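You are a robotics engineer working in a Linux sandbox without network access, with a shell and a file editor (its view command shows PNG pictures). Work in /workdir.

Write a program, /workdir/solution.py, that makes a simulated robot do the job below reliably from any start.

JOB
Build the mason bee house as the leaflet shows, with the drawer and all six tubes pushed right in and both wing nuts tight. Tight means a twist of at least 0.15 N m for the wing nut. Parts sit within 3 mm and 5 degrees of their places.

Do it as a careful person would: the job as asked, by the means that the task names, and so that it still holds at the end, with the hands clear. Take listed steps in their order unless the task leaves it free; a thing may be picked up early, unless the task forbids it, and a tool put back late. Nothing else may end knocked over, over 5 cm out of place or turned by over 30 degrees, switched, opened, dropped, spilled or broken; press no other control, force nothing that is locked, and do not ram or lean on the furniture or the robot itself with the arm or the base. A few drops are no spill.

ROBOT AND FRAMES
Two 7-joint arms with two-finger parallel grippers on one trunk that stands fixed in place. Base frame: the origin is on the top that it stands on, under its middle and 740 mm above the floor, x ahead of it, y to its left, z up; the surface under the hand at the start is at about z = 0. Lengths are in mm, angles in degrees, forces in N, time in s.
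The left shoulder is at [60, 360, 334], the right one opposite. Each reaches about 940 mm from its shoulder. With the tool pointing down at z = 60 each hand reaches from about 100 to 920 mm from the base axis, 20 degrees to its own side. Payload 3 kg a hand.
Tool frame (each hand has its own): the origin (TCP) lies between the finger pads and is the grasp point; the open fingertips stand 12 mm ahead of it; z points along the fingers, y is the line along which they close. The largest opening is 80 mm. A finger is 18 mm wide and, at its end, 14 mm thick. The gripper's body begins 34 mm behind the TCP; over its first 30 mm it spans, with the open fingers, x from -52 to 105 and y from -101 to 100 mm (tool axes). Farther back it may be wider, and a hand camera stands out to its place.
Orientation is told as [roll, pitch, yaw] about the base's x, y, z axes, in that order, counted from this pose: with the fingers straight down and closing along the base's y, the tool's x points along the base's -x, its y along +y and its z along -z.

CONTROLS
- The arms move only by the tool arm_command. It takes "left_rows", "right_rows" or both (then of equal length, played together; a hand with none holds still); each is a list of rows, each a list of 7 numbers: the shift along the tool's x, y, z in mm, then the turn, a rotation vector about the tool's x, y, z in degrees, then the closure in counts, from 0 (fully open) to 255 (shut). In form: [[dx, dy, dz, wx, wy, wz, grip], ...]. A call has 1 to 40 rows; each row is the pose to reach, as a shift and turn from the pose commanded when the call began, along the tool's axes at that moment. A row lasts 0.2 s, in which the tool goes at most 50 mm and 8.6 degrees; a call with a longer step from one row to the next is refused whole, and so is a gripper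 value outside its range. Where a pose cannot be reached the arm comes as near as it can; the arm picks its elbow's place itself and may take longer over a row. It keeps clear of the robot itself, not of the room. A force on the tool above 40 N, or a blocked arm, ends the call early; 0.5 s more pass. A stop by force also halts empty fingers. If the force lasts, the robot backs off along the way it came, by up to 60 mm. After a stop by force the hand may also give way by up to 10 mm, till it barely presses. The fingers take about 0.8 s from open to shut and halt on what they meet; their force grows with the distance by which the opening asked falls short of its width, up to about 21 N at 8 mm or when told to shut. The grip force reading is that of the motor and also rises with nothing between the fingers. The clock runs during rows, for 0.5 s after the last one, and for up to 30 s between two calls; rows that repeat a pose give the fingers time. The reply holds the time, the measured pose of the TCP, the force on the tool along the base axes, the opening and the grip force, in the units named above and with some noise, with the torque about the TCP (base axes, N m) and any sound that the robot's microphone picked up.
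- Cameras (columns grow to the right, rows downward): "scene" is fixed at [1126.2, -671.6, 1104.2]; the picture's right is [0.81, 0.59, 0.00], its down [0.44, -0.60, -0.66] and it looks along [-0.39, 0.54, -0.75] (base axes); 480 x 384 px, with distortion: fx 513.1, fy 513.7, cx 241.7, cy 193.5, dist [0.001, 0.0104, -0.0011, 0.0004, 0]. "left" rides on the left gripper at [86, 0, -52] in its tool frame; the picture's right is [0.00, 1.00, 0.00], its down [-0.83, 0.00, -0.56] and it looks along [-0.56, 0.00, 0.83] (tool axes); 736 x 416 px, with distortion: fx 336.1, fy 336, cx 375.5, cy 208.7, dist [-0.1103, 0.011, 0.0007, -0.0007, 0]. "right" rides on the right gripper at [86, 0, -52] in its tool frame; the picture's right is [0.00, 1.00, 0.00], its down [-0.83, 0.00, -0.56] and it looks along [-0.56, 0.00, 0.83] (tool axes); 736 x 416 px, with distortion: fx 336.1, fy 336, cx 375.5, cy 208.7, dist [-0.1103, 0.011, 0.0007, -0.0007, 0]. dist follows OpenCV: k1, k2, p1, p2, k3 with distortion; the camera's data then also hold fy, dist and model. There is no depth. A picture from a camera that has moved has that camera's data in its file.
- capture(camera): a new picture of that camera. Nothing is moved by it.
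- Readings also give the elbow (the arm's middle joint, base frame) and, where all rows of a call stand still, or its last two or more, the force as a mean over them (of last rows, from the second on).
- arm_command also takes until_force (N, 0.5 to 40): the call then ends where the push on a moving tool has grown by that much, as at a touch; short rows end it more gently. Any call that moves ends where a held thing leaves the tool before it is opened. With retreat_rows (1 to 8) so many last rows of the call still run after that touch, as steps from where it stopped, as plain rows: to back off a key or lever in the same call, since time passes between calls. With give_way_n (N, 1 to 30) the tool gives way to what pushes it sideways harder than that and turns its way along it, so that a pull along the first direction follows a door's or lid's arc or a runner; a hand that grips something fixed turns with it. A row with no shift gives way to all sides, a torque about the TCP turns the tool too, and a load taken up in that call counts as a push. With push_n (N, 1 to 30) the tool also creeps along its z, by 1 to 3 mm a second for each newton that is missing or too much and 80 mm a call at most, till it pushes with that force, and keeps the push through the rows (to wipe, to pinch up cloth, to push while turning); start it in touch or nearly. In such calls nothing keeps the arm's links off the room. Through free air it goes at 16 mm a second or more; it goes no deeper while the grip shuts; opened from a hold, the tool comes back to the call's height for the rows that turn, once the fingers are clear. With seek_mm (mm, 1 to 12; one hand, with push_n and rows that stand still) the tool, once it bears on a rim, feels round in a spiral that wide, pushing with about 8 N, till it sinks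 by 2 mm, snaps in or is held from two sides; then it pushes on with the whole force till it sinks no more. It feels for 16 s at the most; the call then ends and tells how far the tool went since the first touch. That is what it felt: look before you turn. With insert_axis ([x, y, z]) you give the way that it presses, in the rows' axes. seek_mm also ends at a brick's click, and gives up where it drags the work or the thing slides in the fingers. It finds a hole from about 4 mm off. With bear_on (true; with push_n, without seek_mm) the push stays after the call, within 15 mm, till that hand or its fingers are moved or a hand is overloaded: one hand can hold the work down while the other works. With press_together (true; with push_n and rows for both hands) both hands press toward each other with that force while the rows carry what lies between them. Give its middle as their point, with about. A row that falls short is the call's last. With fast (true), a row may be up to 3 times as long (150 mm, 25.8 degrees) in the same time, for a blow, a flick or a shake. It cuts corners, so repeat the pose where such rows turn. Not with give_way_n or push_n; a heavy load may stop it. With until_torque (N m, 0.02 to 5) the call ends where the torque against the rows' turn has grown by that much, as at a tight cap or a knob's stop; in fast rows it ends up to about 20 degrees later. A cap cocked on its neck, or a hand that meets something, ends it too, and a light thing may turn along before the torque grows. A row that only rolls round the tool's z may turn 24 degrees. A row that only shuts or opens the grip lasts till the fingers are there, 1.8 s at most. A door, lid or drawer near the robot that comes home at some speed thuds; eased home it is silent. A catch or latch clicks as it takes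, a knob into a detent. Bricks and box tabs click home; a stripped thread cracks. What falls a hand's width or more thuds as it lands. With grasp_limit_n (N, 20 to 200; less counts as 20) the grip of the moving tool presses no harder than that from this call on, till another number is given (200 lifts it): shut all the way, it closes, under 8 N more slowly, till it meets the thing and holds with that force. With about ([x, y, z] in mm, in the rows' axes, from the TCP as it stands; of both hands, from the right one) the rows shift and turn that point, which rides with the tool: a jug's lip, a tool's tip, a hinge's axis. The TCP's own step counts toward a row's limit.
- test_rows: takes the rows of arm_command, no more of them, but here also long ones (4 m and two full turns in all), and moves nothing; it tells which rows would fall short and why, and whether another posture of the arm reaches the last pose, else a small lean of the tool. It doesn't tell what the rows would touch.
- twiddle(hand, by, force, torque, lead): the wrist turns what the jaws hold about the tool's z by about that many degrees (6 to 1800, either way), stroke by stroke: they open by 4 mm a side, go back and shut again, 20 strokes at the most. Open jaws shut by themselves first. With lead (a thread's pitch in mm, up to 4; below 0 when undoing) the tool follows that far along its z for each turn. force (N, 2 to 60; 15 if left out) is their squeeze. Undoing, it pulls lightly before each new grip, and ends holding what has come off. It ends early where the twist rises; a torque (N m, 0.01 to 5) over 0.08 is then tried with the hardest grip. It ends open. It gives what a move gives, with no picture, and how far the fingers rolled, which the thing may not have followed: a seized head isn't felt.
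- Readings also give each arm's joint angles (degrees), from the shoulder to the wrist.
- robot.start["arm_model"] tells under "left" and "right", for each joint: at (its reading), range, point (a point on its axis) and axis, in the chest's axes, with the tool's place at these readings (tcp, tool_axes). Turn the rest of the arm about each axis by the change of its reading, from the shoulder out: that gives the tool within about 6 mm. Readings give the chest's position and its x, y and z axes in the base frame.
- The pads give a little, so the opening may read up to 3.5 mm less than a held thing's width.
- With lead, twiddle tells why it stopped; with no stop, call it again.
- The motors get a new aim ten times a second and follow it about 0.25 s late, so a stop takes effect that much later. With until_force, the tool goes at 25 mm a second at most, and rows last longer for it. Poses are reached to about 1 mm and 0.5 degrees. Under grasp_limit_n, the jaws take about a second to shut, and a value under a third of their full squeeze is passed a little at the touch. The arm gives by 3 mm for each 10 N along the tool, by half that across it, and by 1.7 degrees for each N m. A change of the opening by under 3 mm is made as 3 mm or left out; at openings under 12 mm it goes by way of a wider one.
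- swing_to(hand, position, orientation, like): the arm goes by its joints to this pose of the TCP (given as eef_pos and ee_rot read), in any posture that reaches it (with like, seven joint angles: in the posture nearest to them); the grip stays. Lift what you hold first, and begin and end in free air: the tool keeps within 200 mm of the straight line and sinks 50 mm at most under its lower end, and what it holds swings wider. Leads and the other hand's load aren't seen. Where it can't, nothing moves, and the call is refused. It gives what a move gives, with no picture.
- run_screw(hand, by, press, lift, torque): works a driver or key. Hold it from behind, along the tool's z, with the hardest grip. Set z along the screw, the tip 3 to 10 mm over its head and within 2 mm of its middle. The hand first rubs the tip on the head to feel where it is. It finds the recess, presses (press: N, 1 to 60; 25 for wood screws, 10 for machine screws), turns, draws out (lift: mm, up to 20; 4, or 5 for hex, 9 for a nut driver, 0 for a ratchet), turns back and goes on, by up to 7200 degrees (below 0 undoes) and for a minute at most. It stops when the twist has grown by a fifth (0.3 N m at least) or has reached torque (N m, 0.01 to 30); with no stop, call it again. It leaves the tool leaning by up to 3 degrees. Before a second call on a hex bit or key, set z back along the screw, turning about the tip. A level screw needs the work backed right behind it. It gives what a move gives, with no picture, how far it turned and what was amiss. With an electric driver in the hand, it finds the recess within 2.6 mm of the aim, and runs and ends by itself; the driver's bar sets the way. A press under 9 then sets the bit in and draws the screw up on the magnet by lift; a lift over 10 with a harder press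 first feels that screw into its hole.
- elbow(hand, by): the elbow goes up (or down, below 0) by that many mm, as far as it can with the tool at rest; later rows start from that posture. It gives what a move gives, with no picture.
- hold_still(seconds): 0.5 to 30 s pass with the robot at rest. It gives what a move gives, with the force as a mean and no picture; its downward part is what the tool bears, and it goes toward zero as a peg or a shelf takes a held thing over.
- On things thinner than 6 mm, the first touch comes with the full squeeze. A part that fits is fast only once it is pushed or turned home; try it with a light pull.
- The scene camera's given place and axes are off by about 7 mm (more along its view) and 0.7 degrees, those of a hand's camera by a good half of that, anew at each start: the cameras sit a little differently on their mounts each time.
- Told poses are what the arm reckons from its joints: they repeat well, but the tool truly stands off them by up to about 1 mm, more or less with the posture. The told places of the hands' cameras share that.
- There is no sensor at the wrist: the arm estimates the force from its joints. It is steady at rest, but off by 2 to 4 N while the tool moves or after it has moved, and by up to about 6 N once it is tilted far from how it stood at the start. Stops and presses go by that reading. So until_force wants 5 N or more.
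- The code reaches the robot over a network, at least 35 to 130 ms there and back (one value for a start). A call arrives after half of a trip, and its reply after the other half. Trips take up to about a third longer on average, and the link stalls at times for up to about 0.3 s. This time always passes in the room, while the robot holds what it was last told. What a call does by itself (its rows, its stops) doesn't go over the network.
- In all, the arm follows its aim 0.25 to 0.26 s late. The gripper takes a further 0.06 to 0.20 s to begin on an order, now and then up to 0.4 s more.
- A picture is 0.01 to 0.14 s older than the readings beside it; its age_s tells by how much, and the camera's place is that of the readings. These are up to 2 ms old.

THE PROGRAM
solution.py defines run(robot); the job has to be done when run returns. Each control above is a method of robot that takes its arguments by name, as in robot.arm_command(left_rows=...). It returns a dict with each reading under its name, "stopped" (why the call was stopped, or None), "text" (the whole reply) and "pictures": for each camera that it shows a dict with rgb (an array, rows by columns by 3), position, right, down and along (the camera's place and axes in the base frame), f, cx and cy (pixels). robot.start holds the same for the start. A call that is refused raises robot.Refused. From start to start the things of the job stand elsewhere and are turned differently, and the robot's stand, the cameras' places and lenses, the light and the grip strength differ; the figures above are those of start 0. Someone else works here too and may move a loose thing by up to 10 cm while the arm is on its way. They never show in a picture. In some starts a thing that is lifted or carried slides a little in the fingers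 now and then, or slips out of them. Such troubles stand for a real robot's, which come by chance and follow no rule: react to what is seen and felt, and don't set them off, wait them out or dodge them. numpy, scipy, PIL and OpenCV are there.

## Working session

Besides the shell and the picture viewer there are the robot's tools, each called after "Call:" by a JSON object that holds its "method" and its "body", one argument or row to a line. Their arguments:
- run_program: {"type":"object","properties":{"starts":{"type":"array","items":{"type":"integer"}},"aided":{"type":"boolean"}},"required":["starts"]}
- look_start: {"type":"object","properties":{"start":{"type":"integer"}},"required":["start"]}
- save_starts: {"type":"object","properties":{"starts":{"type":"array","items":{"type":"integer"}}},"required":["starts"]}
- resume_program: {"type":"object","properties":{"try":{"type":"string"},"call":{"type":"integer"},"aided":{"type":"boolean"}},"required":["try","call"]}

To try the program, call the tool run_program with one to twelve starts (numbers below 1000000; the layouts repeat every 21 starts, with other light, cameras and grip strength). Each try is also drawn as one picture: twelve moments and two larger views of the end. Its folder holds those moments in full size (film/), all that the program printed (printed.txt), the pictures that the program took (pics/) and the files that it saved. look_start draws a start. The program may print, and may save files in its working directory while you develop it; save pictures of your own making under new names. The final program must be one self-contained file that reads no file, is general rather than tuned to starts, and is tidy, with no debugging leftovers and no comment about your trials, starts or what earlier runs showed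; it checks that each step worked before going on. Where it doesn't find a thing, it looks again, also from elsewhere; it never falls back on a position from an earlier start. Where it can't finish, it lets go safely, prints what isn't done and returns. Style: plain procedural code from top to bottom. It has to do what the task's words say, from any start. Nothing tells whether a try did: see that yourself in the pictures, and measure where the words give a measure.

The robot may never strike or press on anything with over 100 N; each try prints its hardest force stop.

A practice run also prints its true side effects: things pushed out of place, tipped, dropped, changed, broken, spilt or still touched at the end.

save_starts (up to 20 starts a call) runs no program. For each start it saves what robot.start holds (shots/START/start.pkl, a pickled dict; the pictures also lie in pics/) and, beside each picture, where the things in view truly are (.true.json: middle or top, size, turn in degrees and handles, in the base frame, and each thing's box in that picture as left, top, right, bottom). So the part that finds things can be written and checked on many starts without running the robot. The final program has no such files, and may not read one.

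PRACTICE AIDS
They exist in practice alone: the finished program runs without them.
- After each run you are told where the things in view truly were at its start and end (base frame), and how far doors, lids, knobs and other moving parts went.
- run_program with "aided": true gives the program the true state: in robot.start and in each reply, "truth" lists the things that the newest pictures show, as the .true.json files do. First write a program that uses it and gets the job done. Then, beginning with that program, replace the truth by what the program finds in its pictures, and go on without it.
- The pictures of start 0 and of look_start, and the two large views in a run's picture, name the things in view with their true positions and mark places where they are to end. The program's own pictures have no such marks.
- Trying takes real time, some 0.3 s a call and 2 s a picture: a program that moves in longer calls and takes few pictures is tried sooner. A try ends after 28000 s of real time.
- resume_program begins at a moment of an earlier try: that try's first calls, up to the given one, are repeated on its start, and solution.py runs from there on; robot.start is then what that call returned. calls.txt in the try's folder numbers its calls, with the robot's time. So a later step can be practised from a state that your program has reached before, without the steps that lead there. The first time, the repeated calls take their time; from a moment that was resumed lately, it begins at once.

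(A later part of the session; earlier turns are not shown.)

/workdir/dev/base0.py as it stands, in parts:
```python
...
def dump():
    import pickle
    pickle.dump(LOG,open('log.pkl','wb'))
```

```bash
cd /workdir; ls runs/005_start15; cat > dev/sheet.py <<'E'
import sys,pickle,numpy as np
from PIL import Image,ImageDraw
def sheet(ims,cols=2,scale=1,out='/tmp/a.png',labels=None):
    ims=[Image.fromarray(np.asarray(i)) if not isinstance(i,Image.Image) else i for i in ims]
    w=int(max(i.size[0] for i in ims)*scale);h=int(max(i.size[1] for i in ims)*scale)
    W=Image.new('RGB',(w*cols,h*((len(ims)+cols-1)//cols)))
    for k,i in enumerate(ims):
        i=i.resize((int(i.size[0]*scale),int(i.size[1]*scale)),Image.LANCZOS)
        ImageDraw.Draw(i).text((3,3),str(labels[k] if labels else k),fill=(255,255,0))
        W.paste(i,((k%cols)*w,(k//cols)*h))
    W.save(out)
E
python3 -c "
import sys;sys.path.insert(0,'dev')
from sheet import *
L=pickle.load(open('runs/005_start15/log.pkl','rb'))
print(len(L))
i=[0,1,2,3,4,5,23,24]; sheet([L[k][2]['rgb'] for k in i],labels=i)
i=[6,7,8,9,10,11,12,13]; sheet([L[k][2]['rgb'] for k in i],labels=i,out='/tmp/b.png')
i=[14,15,16,17,18,19,20,21,22,25,26,27]; sheet([L[k][2]['rgb'] for k in i],labels=i,cols=3,scale=.9,out='/tmp/c.png')
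"
```

```text
calls.txt
film
film.png
log.pkl
pics
printed.txt
solution.py
28
```

View /tmp/a.png

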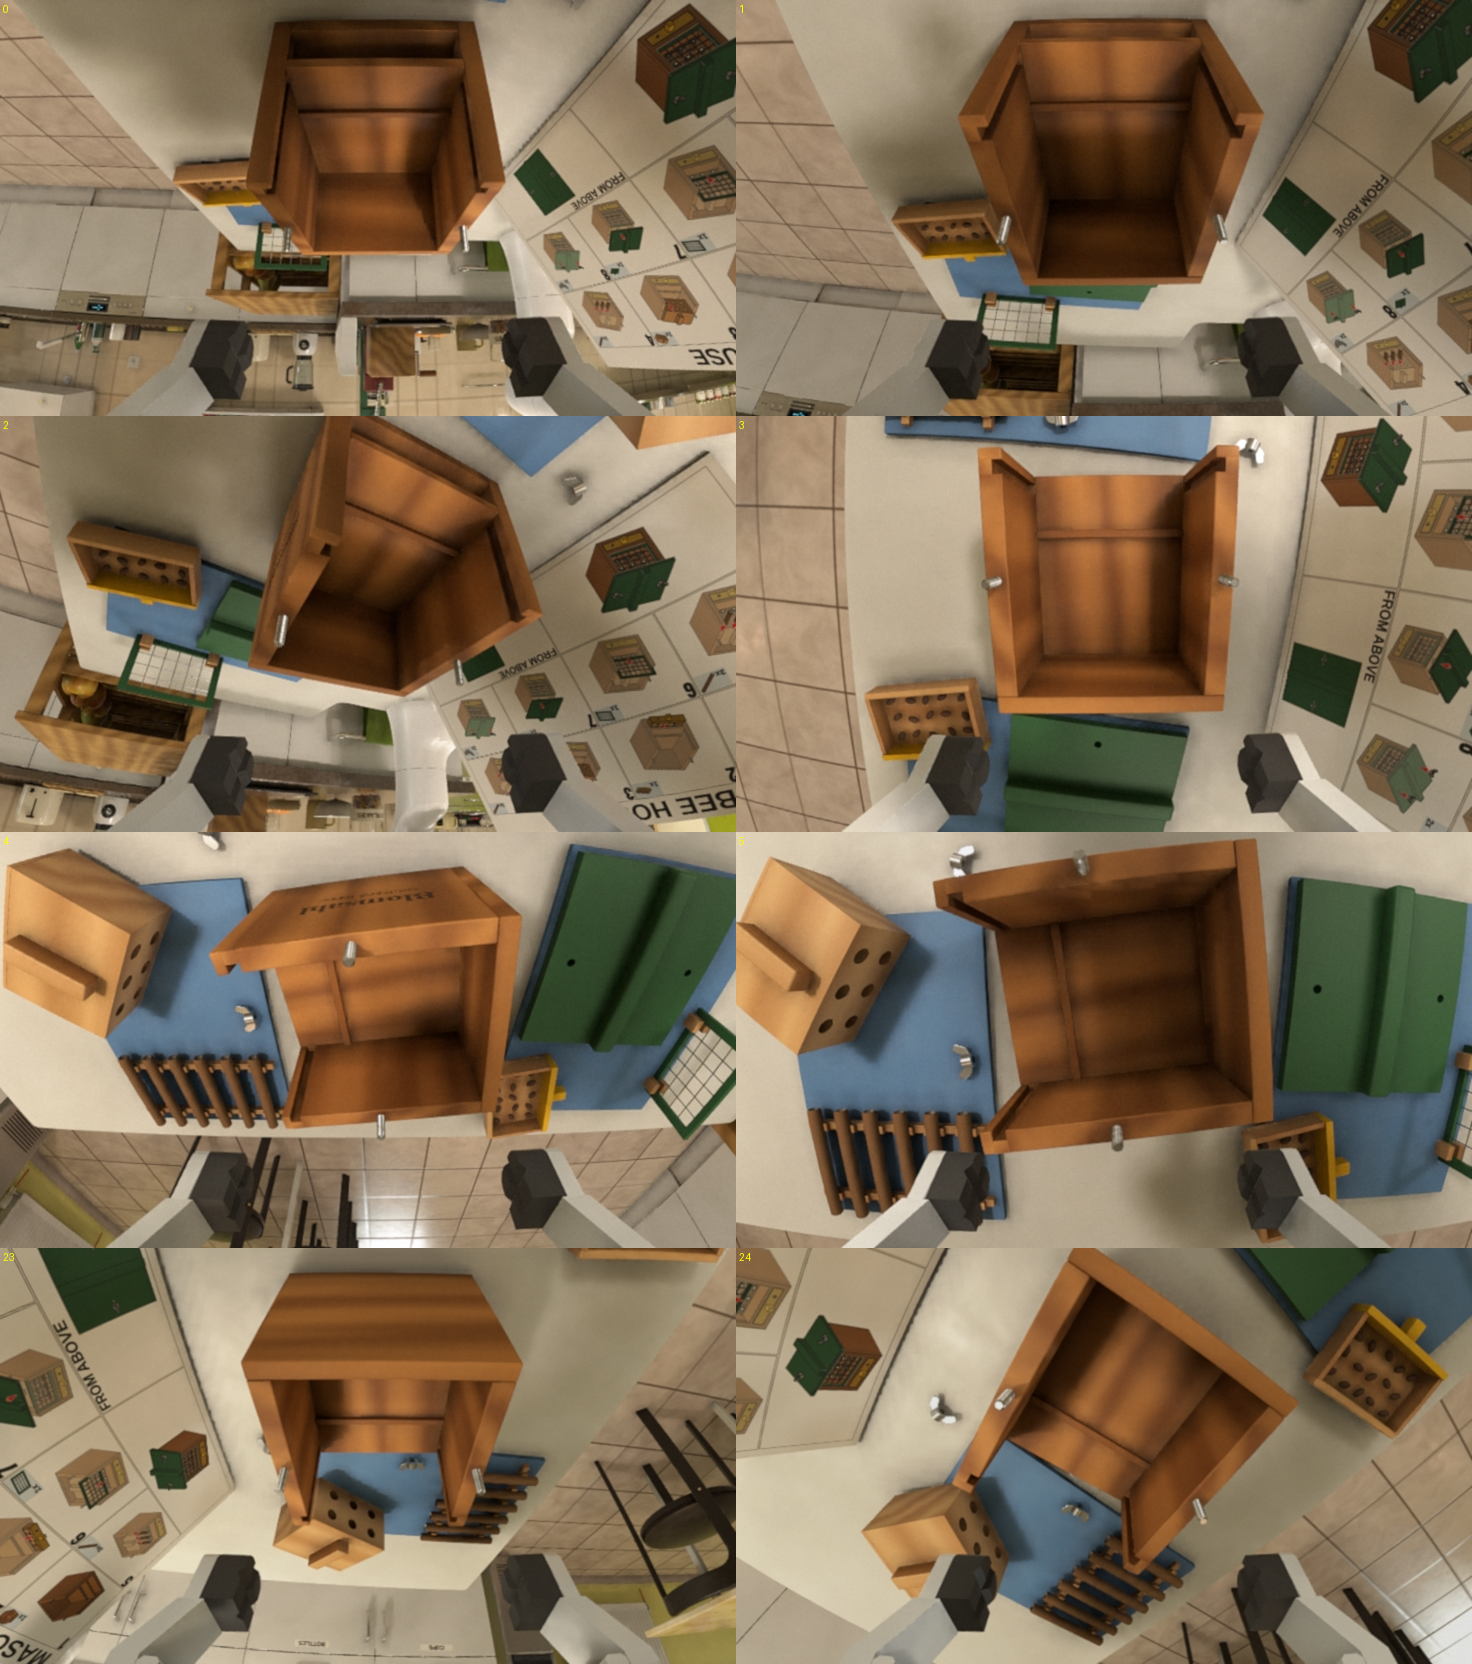

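View /tmp/b.png

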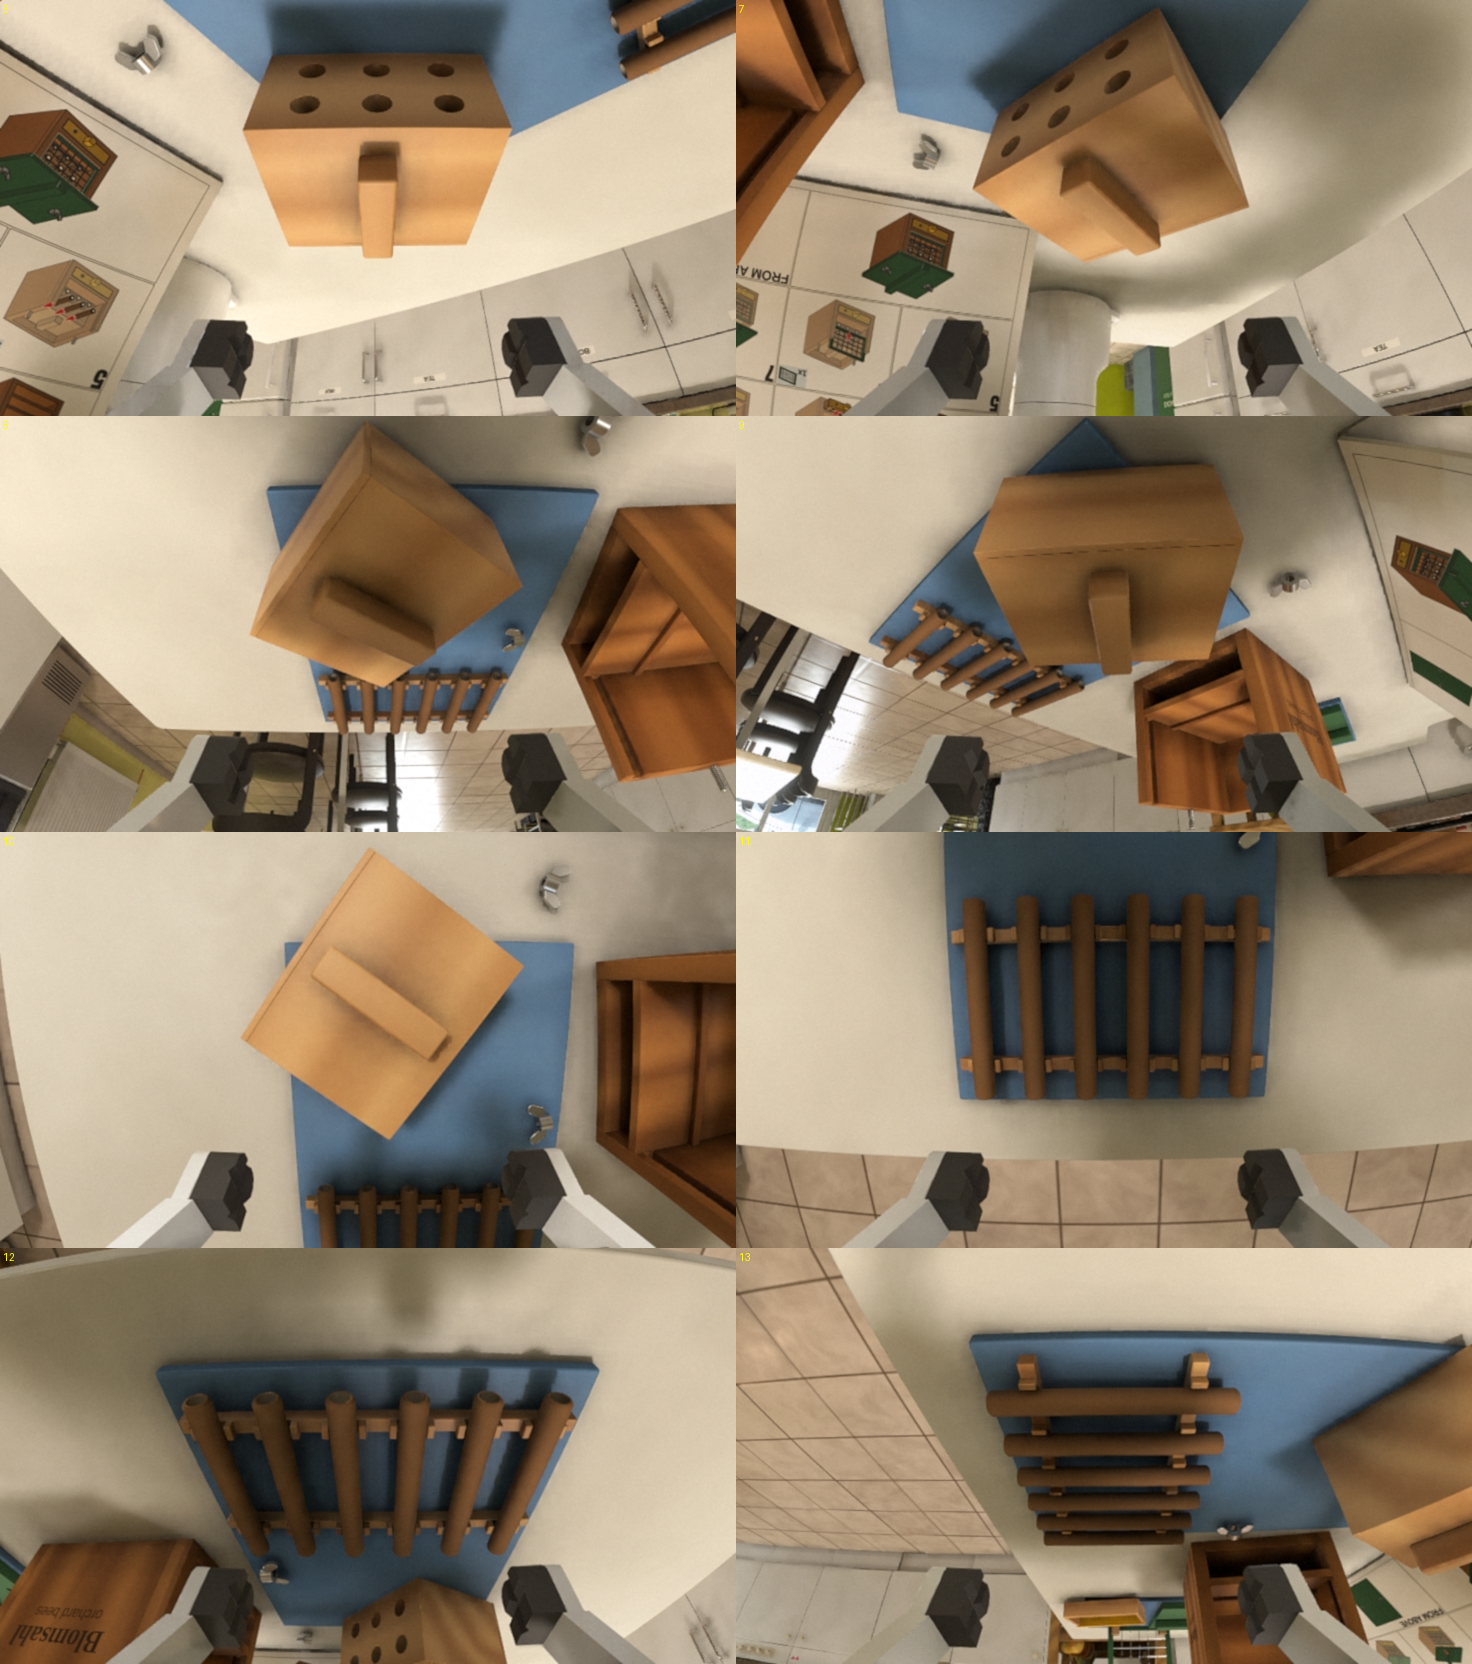

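View /tmp/c.png

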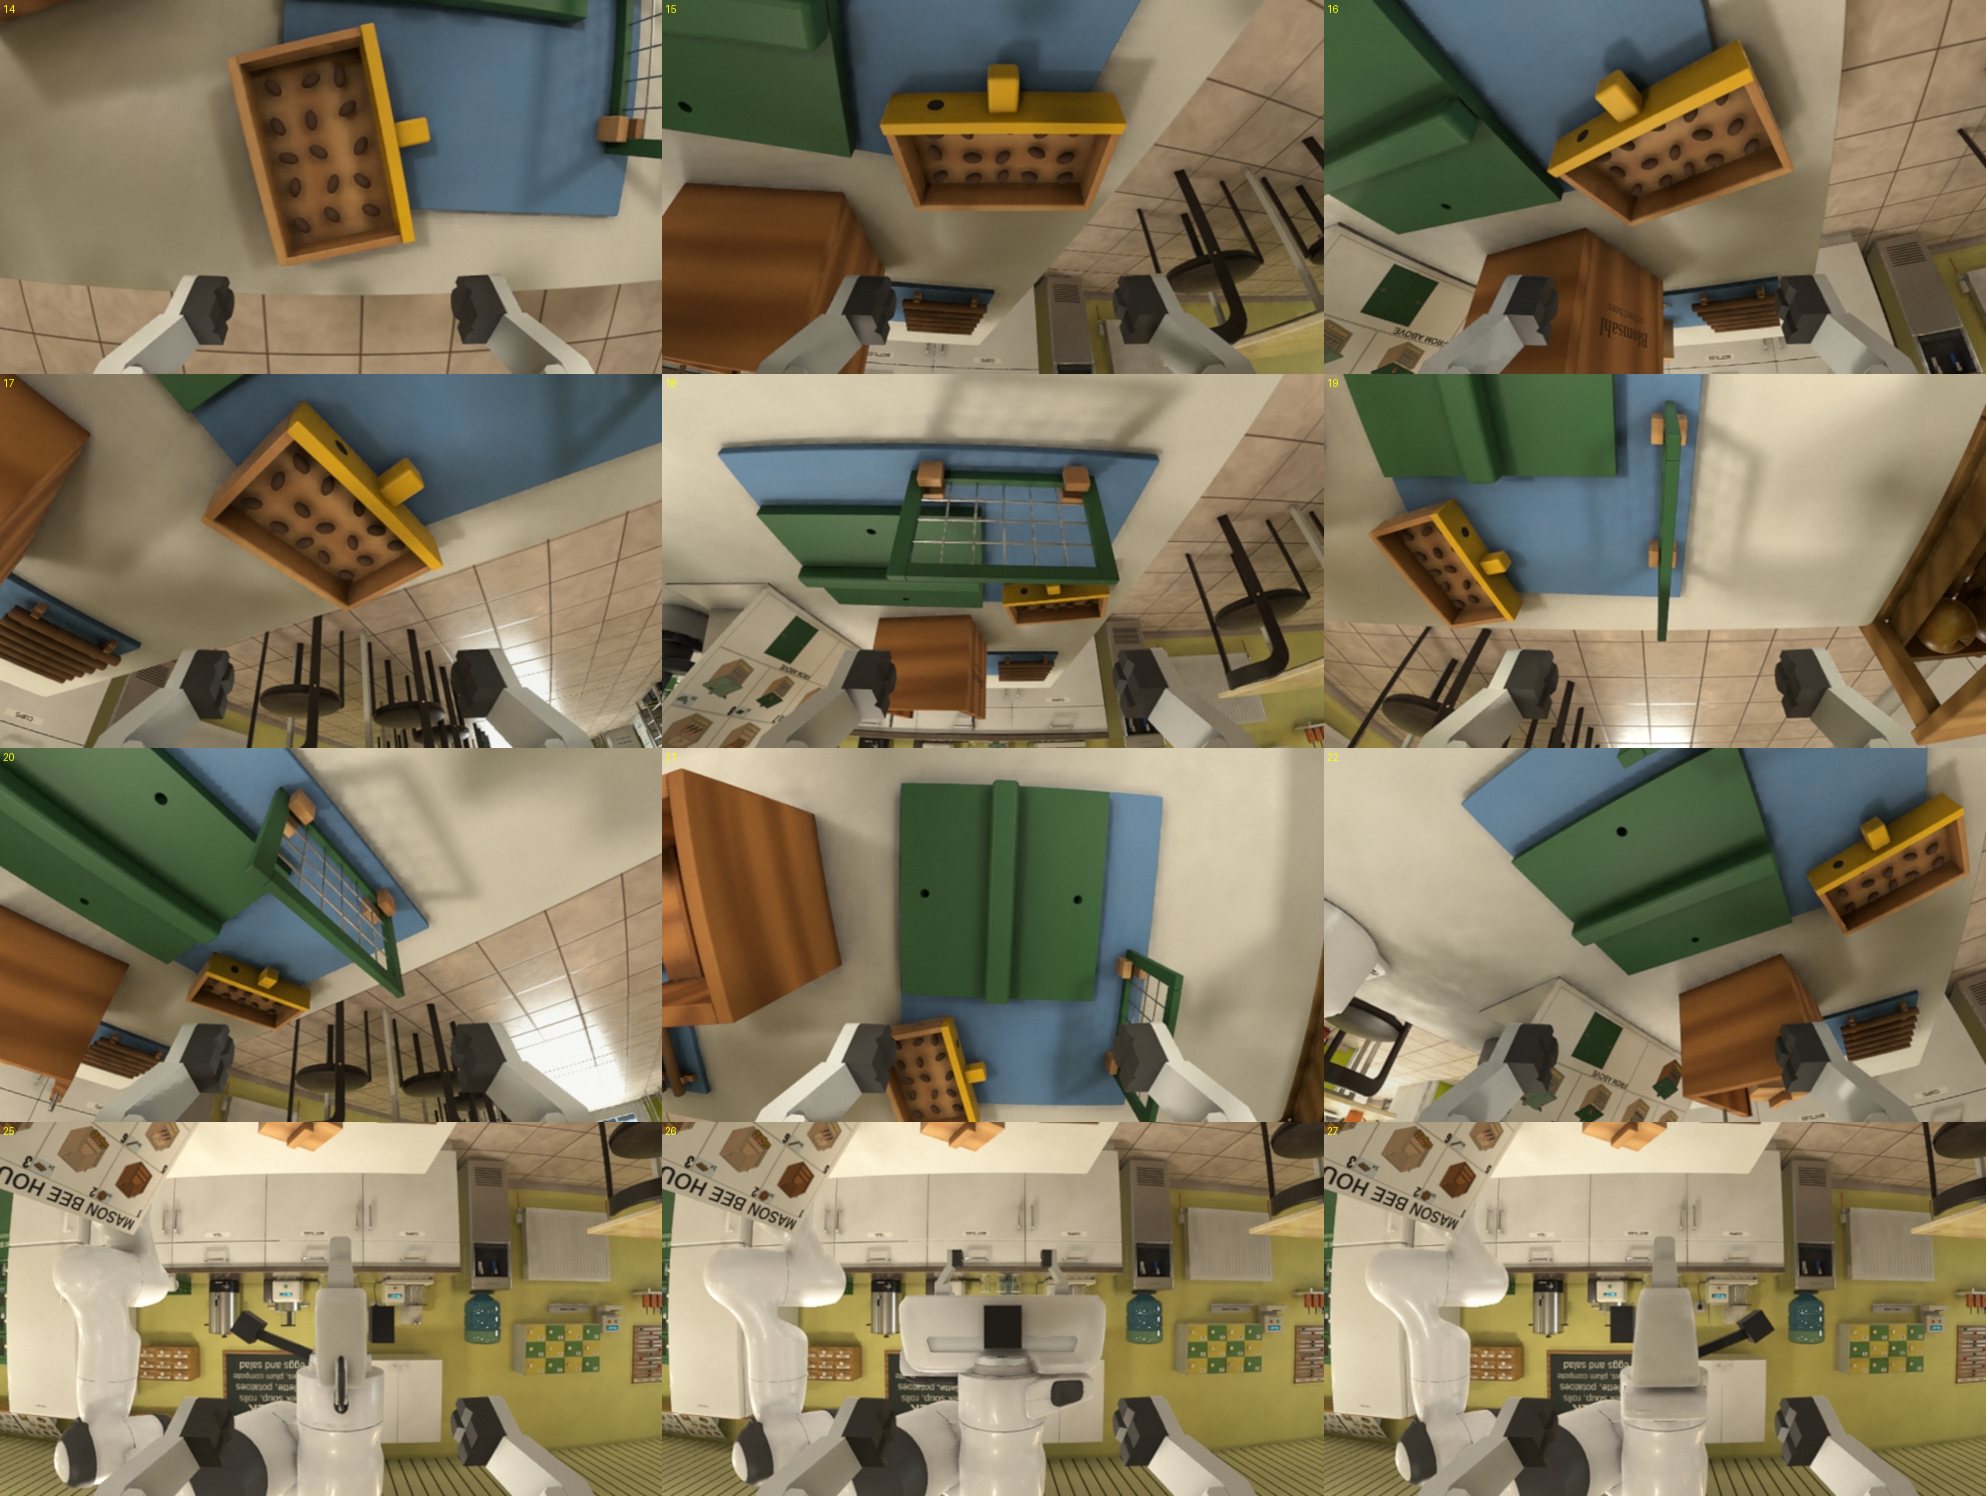

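```bash
cd /workdir; cat > dev/vis0.py <<'E'
import numpy as np, cv2
from scipy.spatial.transform import Rotation as Rot
def rot(v): return cv2.Rodrigues(np.asarray(v,float))[0]
def rz(a): return rot([0,0,np.radians(a)])
def mkcam(p,cal=np.zeros(6)):
    R=np.array([p['right'],p['down'],p['along']]).T
    u,_,vt=np.linalg.svd(R); R=u@vt
    return dict(p=np.array(p['position'])+R@cal[:3],R=R@rot(np.radians(cal[3:6])),k=(p['f'],p['fy'],p['cx'],p['cy']),d=np.array(p['dist']))
def project(c,P):
    X=(np.asarray(P,float)-c['p'])@c['R']; z=np.maximum(X[...,2],1e-3)
    x=X[...,0]/z;y=X[...,1]/z;r=np.minimum(x*x+y*y,3);k1,k2,p1,p2,k3=c['d']
    s=1+r*(k1+r*(k2+r*k3))
    return np.stack([(x*s+2*p1*x*y+p2*(r+2*x*x))*c['k'][0]+c['k'][2],(y*s+p1*(r+2*y*y)+2*p2*x*y)*c['k'][1]+c['k'][3]],-1)
def rays(c,uv):
    K=np.array([[c['k'][0],0,c['k'][2]],[0,c['k'][1],c['k'][3]],[0,0,1]])
    n=cv2.undistortPointsIter(np.asarray(uv,float).reshape(-1,1,2),K,c['d'],None,None,(3,30,1e-9)).reshape(-1,2)
    return np.c_[n,np.ones(len(n))]@c['R'].T
def rectify(img,c,o,a,b,ra,rb,s):
    A,B=np.meshgrid(np.arange(ra[0],ra[1],1/s),np.arange(rb[0],rb[1],1/s))
    uv=project(c,np.asarray(o)+A[...,None]*np.asarray(a)+B[...,None]*np.asarray(b)).astype(np.float32)
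    return cv2.remap(img,uv[...,0],uv[...,1],cv2.INTER_CUBIC)
def box_edges(boxes,step=4,ref=None):
    B=np.array(boxes,float).reshape(-1,3,2); Rf=B if ref is None else np.array(ref,float).reshape(-1,3,2)
    P=[];T=[];Pr=[];K=[]
    for b,r in zip(B,Rf):
        for ax in range(3):
            u,v=(ax+1)%3,(ax+2)%3
            n=int((r[ax,1]-r[ax,0]-2)//step)
            if n<1: continue
            f=(np.arange(n)+.5)/n
            for i in (0,1):
                for j in (0,1):
                    q=np.zeros((2,n,3))
                    for m,bb in enumerate((b,r)):
                        q[m,:,ax]=bb[ax,0]+1+f*(bb[ax,1]-bb[ax,0]-2);q[m,:,u]=bb[u,i];q[m,:,v]=bb[v,j]
                    occ=0
                    for du in(-.2,.2):
                        for dv in(-.2,.2):
                            w=q[1].copy();w[:,u]+=du;w[:,v]+=dv
                            occ=occ+((w[:,None]>Rf[:,:,0])&(w[:,None]<Rf[:,:,1])).all(2).any(1)
                    k=(occ==1)|(occ==3)
                    P.append(q[0][k]);T.append(np.tile(np.eye(3)[ax],(k.sum(),1)));K.append(occ[k])
    return np.vstack(P),np.vstack(T),np.concatenate(K)
def ring(c,ax,r,n=16):
    a=np.arange(n)*2*np.pi/n;u=np.eye(3)[(ax+1)%3];v=np.eye(3)[(ax+2)%3]
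    return np.array(c)+r*(np.outer(np.cos(a),u)+np.outer(np.sin(a),v)),-np.outer(np.sin(a),u)+np.outer(np.cos(a),v)
def hidden(P,eye,boxes,shrink=.15):
    B=np.array(boxes,float).reshape(-1,3,2)
    d=eye-P;L=np.linalg.norm(d,axis=1,keepdims=True);d=d/L;d[np.abs(d)<1e-9]=1e-9
    t0=(B[:,:,0]+shrink-P[:,None])/d[:,None];t1=(B[:,:,1]-shrink-P[:,None])/d[:,None]
    a=np.minimum(t0,t1).max(2);b=np.maximum(t0,t1).min(2)
    return ((a<b)&(b>0)&(a<L)).any(1)
def prep(rgb,s=.8): return cv2.GaussianBlur(np.log(rgb.astype(np.float32)+12),(0,0),s)
def find_edges(F,uv,t,reach):
    n=np.c_[-t[:,1],t[:,0]];s=np.arange(-reach-1.5,reach+1.6,.5)
    pr=0
    for a in(-2,-1,0,1,2):
        g=(uv[:,None]+s[None,:,None]*n[:,None]+a*t[:,None]).astype(np.float32)
        pr=pr+cv2.remap(F,g[...,0],g[...,1],cv2.INTER_LINEAR,borderMode=cv2.BORDER_REPLICATE)/5
    pr=np.exp(pr*.5)
    g=np.linalg.norm(pr[:,2:]-pr[:,:-2],axis=2)/pr.mean((1,2))[:,None]*2;s=s[1:-1]
    pk=(g[:,1:-1]>=g[:,2:])&(g[:,1:-1]>g[:,:-2])
    sc=np.where(pk,np.sqrt(g[:,1:-1])*np.exp(-.5*(s[1:-1]/reach*1.2)**2),0)
    i=sc.argmax(1)+1;r=np.arange(len(i));a,b,c=g[r,i-1],g[r,i],g[r,i+1]
    off=s[i]+.5*np.clip(.5*(a-c)/np.minimum(a-2*b+c,-1e-9),-1,1)
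    return uv+off[:,None]*n,n,np.where(sc.max(1)>0,b,0)
E
cat > dev/dims.py <<'E'
import sys,pickle;sys.path.insert(0,'dev')
from vis0 import *
from sheet import sheet
L=pickle.load(open('runs/005_start15/log.pkl','rb'))
def shell(q):
    W,D,H,wi,bk,fl,s0,s1,g0,g1,gd,t0,t1,th=[q[k] for k in 'W D H wi bk fl s0 s1 g0 g1 gd t0 t1 th'.split()]
    b=[(-W,W,bk,D,0,H),(-wi,wi,-D,bk,0,fl),(-wi,wi,-D,bk,s0,s1),(-wi,wi,t0,t1,s1,th)]
    for s in(-1,1):
        for x0,x1,y0,y1,z0,z1 in[(gd,W,-D,bk,0,H),(wi,gd,-D,g0,s1,H),(wi,gd,g1,bk,s1,H),(wi,gd,-D,bk,0,s1)]:
            b.append((*sorted((s*x0,s*x1)),y0,y1,z0,z1))
    return b,[]
def block(q):
    b=[(-q['W'],q['W'],-q['D'],q['D'],0,q['H']),(-q['hw'],q['hw'],q['h0'],q['h1'],q['H'],q['hh'])]
    return b,[((x*q['dx'],-q['D'],q[z]),1,q['r']) for x in(-1,0,1) for z in('z0','z1')]
def drawer(q):
    W,f0,f1,bk,H,t,Hb,Wb=[q[k] for k in 'W f0 f1 bk H t Hb Wb'.split()]
    return [(-W,W,f0,f1,0,H),(-Wb,Wb,bk-t,bk,0,Hb),(-Wb,-Wb+t,f1,bk-t,0,Hb),(Wb-t,Wb,f1,bk-t,0,Hb),(-Wb+t,Wb-t,f1,bk-t,0,q['fl']),(-q['kw'],q['kw'],-bk,f0,q['k0'],q['k1'])],[]
def roof(q):
    return [(-q['W'],q['W'],-q['D'],q['D'],0,q['H']),(-q['hw'],q['hw'],-q['hl'],q['hl'],q['H'],q['hh'])],[((s*q['hx'],q['hy'],q['H']),2,q['r']) for s in(-1,1)]
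def guard(q):
    W,T,H,f=[q[k] for k in 'W T H f'.split()]
    return [(-W,W,-T,T,0,f),(-W,W,-T,T,H-f,H),(-W,-W+f,-T,T,f,H-f),(W-f,W,-T,T,f,H-f)],[]
def board(q): return [(-q['W'],q['W'],-q['D'],q['D'],0,q['H'])],[]
O={'shell':(shell,dict(x=467,y=-57,z=0,a=7,W=75,D=82.5,H=135,wi=61,bk=70,fl=10,s0=38,s1=48,g0=-76,g1=-68,gd=67,t0=-37,t1=-32,th=52)),
'block':(block,dict(x=429,y=-313,z=8,a=144,W=60,D=50,H=64,hw=8,h0=-35,h1=35,hh=84,dx=36,z0=17,z1=47,r=7.5)),
'drawer':(drawer,dict(x=645,y=129,z=8,a=-168,W=60,f0=-32,f1=-26,bk=50,H=26,t=5,Hb=25,Wb=59,fl=3,kw=7,k0=6,k1=20)),
'roof':(roof,dict(x=464,y=194,z=8,a=88,W=90,D=95,H=10,hw=10,hl=95,hh=28,hx=67.5,hy=0,r=4)),
'guard':(guard,dict(x=580,y=314,z=8,a=178,W=66,T=3,H=87,f=8)),
'tb':(board,dict(x=545,y=-275,z=0,a=90,W=105,D=155,H=8)),
'rb':(board,dict(x=526,y=216,z=0,a=88,W=120,D=160,H=8))}
CAL={'left':np.zeros(6),'right':np.zeros(6)}
def pts(n,q,ref):
    f=O[n][0];b,c=f(q);P,T,K=box_edges(b,4,f(ref)[0])
    for x in c:
        p,t=ring(*x);P=np.vstack([P,p]);T=np.vstack([T,t]);K=np.r_[K,np.zeros(len(p))]
    R=rz(q['a']);return P@R.T+[q['x'],q['y'],q['z']],T@R.T,K
def visible(P,c):
    uv=project(c,P);ok=(uv>6).all(1)&(uv<[730,410]).all(1)&(((P-c['p'])@c['R'])[:,2]>30)
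    ok&=~((uv[:,1]>300)&(np.abs(uv[:,0]-378)>110)&(np.abs(uv[:,0]-378)<uv[:,1]-110))
    ok&=np.linalg.norm(P-c['p'],axis=1)<400
    for n,(f,q) in O.items():
        R=rz(q['a']);o=np.array([q['x'],q['y'],q['z']])
        ok[ok]&=~hidden((P[ok]-o)@R,(c['p']-o)@R,f(q)[0])
    return ok,uv
def overlay(k,z=2,crop=None):
    h,_,p,_=L[k];c=mkcam(p,CAL[h]);im=cv2.resize(p['rgb'],None,fx=z,fy=z,interpolation=cv2.INTER_CUBIC)
    for n,(f,q) in O.items():
        P,T,K=pts(n,q,q);ok,uv=visible(P,c)
        for u in uv[ok]: cv2.circle(im,tuple(np.round((u+.5)*z-.5).astype(int)),1,(0,255,255),-1)
    return im if crop is None else im[crop[1]*z:crop[3]*z,crop[0]*z:crop[2]*z]
F=[prep(l[2]['rgb']) for l in L]
def fit(free,reach,views=range(25),verbose=True):
    from scipy.optimize import least_squares
    ref={n:dict(q) for n,(f,q) in O.items()};obs=[]
    for n in O:
        P,T,K=pts(n,ref[n],ref[n])
        for k in views:
            c=mkcam(L[k][2],CAL[L[k][0]]);ok,uv=visible(P,c)
            if ok.sum()<10: continue
            t=project(c,P[ok]+T[ok])-uv[ok];ln=np.linalg.norm(t,axis=1);t/=ln[:,None]
            e,nn,g=find_edges(F[k],uv[ok],t,reach);m=(g>.03)&(ln>.4)
            obs.append((n,k,np.where(ok)[0][m],e[m],nn[m],np.minimum(g[m]/.15,1)))
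    x0=np.r_[CAL['left'],CAL['right'],[O[n][1][k] for n,k in free]]
    cache={}
    def res(x):
        qs={n:dict(ref[n]) for n in O}
        for (n,k),v in zip(free,x[12:]): qs[n][k]=v
        P={}
        for n in O:
            key=(n,tuple(qs[n].values()))
            if key not in cache: cache[key]=pts(n,qs[n],ref[n])[0]
            P[n]=cache[key]
        C={k:mkcam(L[k][2],x[:6] if L[k][0]=='left' else x[6:12]) for k in views}
        return np.concatenate([((project(C[k],P[n][i])-e)*nn).sum(1)*w for n,k,i,e,nn,w in obs]+[(x-x0)*.1])
    r=least_squares(res,x0,loss='cauchy',f_scale=max(.5,reach/5),max_nfev=8,diff_step=None)
    CAL['left']=r.x[:6];CAL['right']=r.x[6:12]
    for (n,k),v in zip(free,r.x[12:]): O[n][1][k]=v
    print(reach,np.median(np.abs(r.fun)),{h:np.round(c,2) for h,c in CAL.items()})
    return obs,r
def save(): pickle.dump((CAL,{n:q for n,(f,q) in O.items()}),open('dev/dims.pkl','wb'))
def load():
    c,qs=pickle.load(open('dev/dims.pkl','rb'));CAL.update(c)
    for n in qs: O[n][1].update(qs[n])
def show():
    for n,(f,q) in O.items(): print(n,{k:round(float(v),2) for k,v in q.items()})
if __name__=='__main__':
    free=[(n,k) for n in O for k in 'xya']
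    for r in(10,6,4): fit(free,r)
    show();save()
    sheet([overlay(0,2,(200,0,560,280)),overlay(3,2,(200,20,560,300)),overlay(6,2,(200,0,560,280)),overlay(14,2,(200,10,560,300)),overlay(15,2,(200,0,560,280)),overlay(21,2,(230,20,590,300))],cols=3,scale=.9)
E
time python3 dev/dims.py
```

```text
10 0.8719522480103392 {'left': array([-0.61,  0.66, -3.84,  0.19, -0.13,  0.01]), 'right': array([-0.65, -2.89, -0.61, -0.19,  0.01,  0.56])}
6 0.6292049491141364 {'left': array([-0.92,  0.76, -4.15,  0.25, -0.13,  0.02]), 'right': array([-0.61, -3.05, -0.68, -0.19, -0.  ,  0.58])}
4 0.56131597756023 {'left': array([-0.99,  0.72, -4.14,  0.25, -0.11,  0.01]), 'right': array([-0.57, -3.04, -0.7 , -0.18, -0.01,  0.58])}
shell {'x': 468.93, 'y': -57.32, 'z': 0.0, 'a': 6.73, 'W': 75.0, 'D': 82.5, 'H': 135.0, 'wi': 61.0, 'bk': 70.0, 'fl': 10.0, 's0': 38.0, 's1': 48.0, 'g0': -76.0, 'g1': -68.0, 'gd': 67.0, 't0': -37.0, 't1': -32.0, 'th': 52.0}
block {'x': 430.23, 'y': -313.62, 'z': 8.0, 'a': 143.54, 'W': 60.0, 'D': 50.0, 'H': 64.0, 'hw': 8.0, 'h0': -35.0, 'h1': 35.0, 'hh': 84.0, 'dx': 36.0, 'z0': 17.0, 'z1': 47.0, 'r': 7.5}
drawer {'x': 646.53, 'y': 126.95, 'z': 8.0, 'a': -167.69, 'W': 60.0, 'f0': -32.0, 'f1': -26.0, 'bk': 50.0, 'H': 26.0, 't': 5.0, 'Hb': 25.0, 'Wb': 59.0, 'fl': 3.0, 'kw': 7.0, 'k0': 6.0, 'k1': 20.0}
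roof {'x': 465.22, 'y': 194.16, 'z': 8.0, 'a': 87.68, 'W': 90.0, 'D': 95.0, 'H': 10.0, 'hw': 10.0, 'hl': 95.0, 'hh': 28.0, 'hx': 67.5, 'hy': 0.0, 'r': 4.0}
guard {'x': 581.4, 'y': 314.52, 'z': 8.0, 'a': 177.61, 'W': 66.0, 'T': 3.0, 'H': 87.0, 'f': 8.0}
tb {'x': 546.25, 'y': -275.92, 'z': 0.0, 'a': 89.93, 'W': 105.0, 'D': 155.0, 'H': 8.0}
rb {'x': 527.38, 'y': 216.61, 'z': 0.0, 'a': 87.61, 'W': 120.0, 'D': 160.0, 'H': 8.0}
real	0m10.050s
user	0m13.241s
sys	0m0.344s
```

View /tmp/a.png

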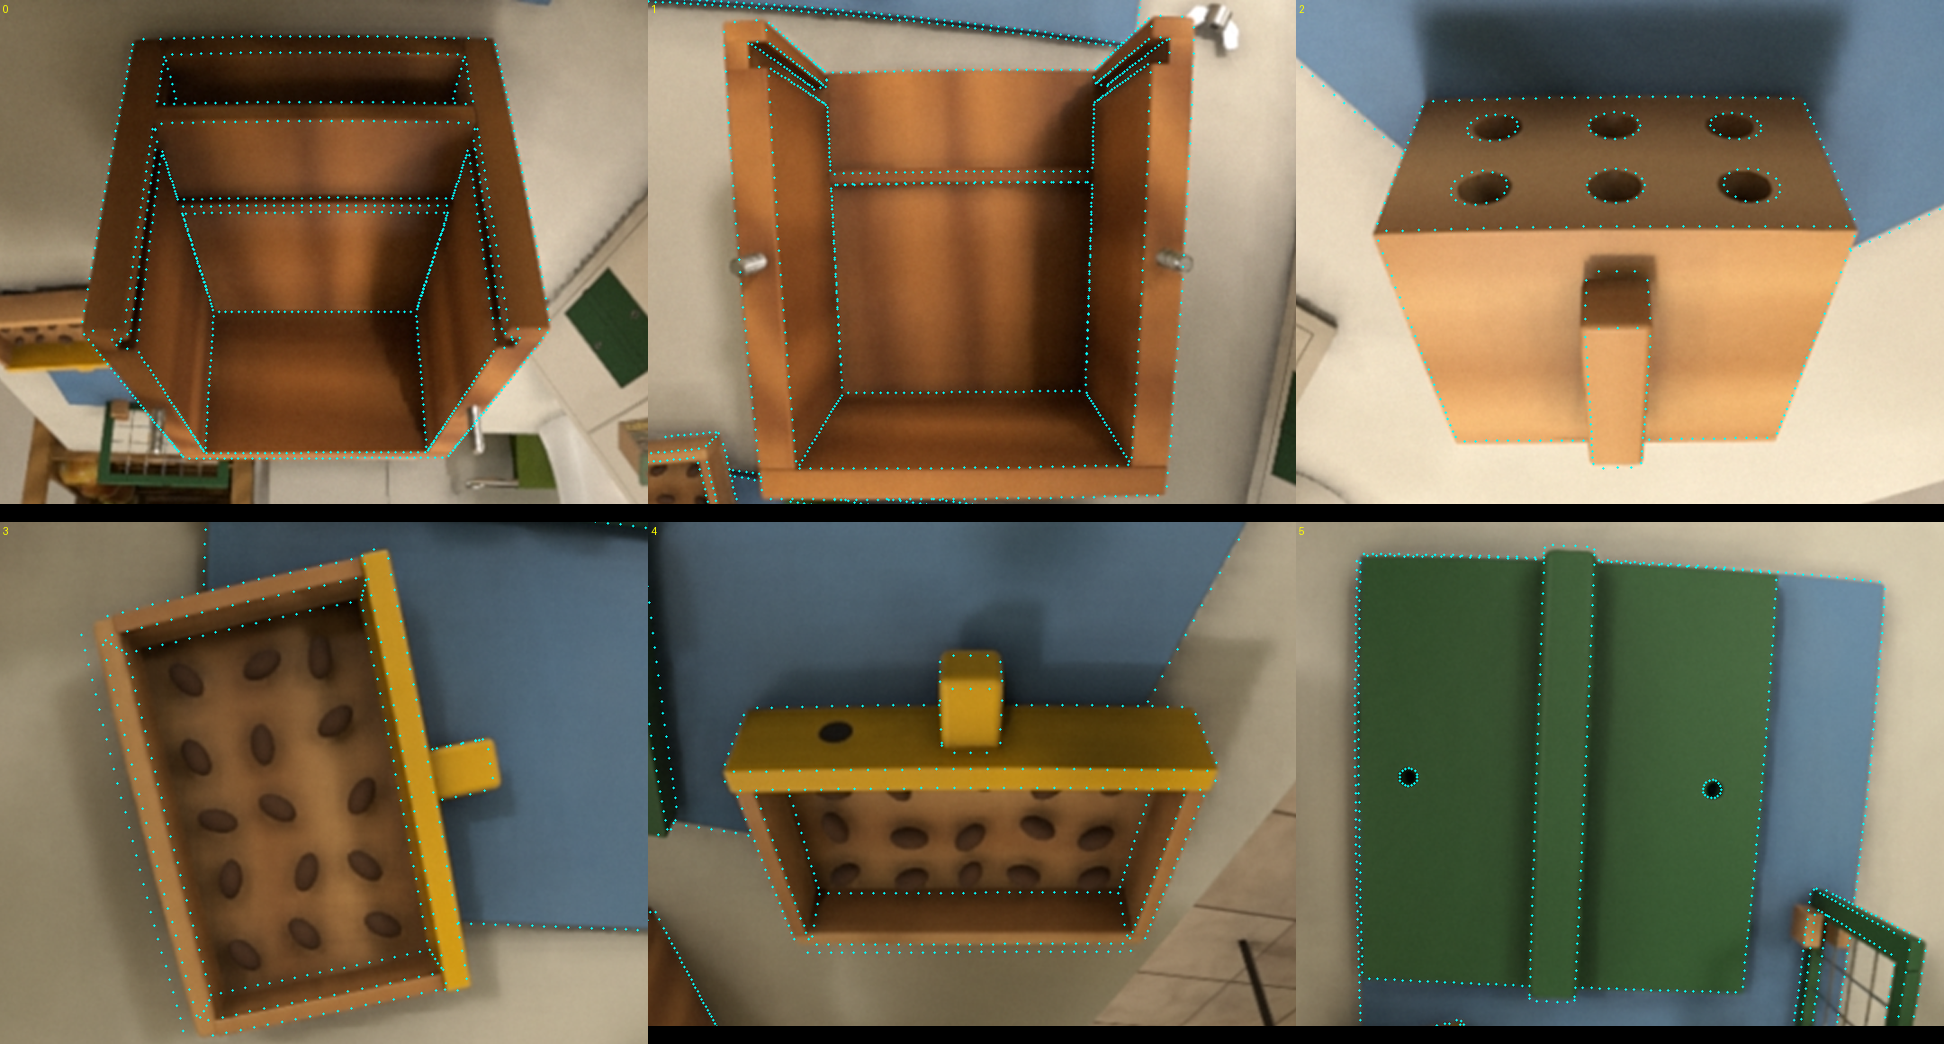

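```bash
cd /workdir; cat > dev/dims2.py <<'E'
from dims import *
load()
O['drawer'][1].update(x=646.2,y=128.9,f0=-30,f1=-24,Hb=24,Wb=58)
O['shell'][1].update(g0=-74.5,g1=-67)
O['block'][1].update(dx=35,h0=-37)
fixed={('drawer','bk'),('shell','z')}
free=[(n,k) for n in O for k in O[n][1] if (n,k) not in fixed and not(n in('tb','rb') and k=='z')]
for r in(5,3,2.5,2): fit(free,r)
show();save()
sheet([overlay(0,3,(230,10,520,280)),overlay(1,3,(215,10,535,290)),overlay(6,3,(230,30,520,280)),overlay(15,3,(230,50,520,250))],cols=2,scale=.9)
E
time python3 dev/dims2.py
```

```text
5 0.3447882854670164 {'left': array([-1.1 ,  0.22, -3.86,  0.2 , -0.11, -0.  ]), 'right': array([ 0.09, -2.96, -0.17, -0.13, -0.13,  0.52])}
3 0.31403510119144556 {'left': array([-1.06,  0.24, -3.92,  0.2 , -0.11, -0.  ]), 'right': array([ 0.1 , -2.9 , -0.14, -0.12, -0.14,  0.52])}
2.5 0.30255359741569354 {'left': array([-1.07,  0.25, -3.95,  0.2 , -0.1 , -0.01]), 'right': array([ 0.09, -2.89, -0.15, -0.12, -0.14,  0.52])}
2 0.2975207951756529 {'left': array([-1.1 ,  0.27, -3.97,  0.2 , -0.1 , -0.  ]), 'right': array([ 0.09, -2.87, -0.15, -0.11, -0.14,  0.53])}
shell {'x': 468.9, 'y': -57.35, 'z': 0.0, 'a': 6.74, 'W': 74.68, 'D': 82.47, 'H': 134.81, 'wi': 61.16, 'bk': 70.45, 'fl': 10.15, 's0': 39.41, 's1': 46.82, 'g0': -75.66, 'g1': -67.99, 'gd': 67.16, 't0': -38.18, 't1': -32.42, 'th': 51.66}
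block {'x': 430.39, 'y': -313.5, 'z': 7.56, 'a': 143.53, 'W': 59.67, 'D': 49.87, 'H': 65.78, 'hw': 8.81, 'h0': -34.28, 'h1': 34.12, 'hh': 82.86, 'dx': 33.97, 'z0': 18.07, 'z1': 48.02, 'r': 6.82}
drawer {'x': 645.62, 'y': 131.23, 'z': 8.91, 'a': -167.52, 'W': 59.32, 'f0': -28.22, 'f1': -21.17, 'bk': 50.0, 'H': 24.82, 't': 5.15, 'Hb': 22.94, 'Wb': 59.73, 'fl': 3.29, 'kw': 6.83, 'k0': 6.56, 'k1': 18.44}
roof {'x': 465.25, 'y': 193.97, 'z': 7.56, 'a': 87.63, 'W': 90.24, 'D': 94.72, 'H': 10.58, 'hw': 9.89, 'hl': 94.35, 'hh': 25.5, 'hx': 68.09, 'hy': 0.11, 'r': 3.61}
guard {'x': 581.26, 'y': 314.56, 'z': 7.54, 'a': 177.53, 'W': 65.82, 'T': 2.88, 'H': 87.08, 'f': 8.74}
tb {'x': 546.36, 'y': -275.78, 'z': 0.0, 'a': 89.9, 'W': 104.67, 'D': 154.71, 'H': 6.89}
rb {'x': 527.75, 'y': 216.5, 'z': 0.0, 'a': 87.62, 'W': 120.08, 'D': 160.02, 'H': 6.79}
real	0m31.859s
user	0m38.238s
sys	0m0.412s
```

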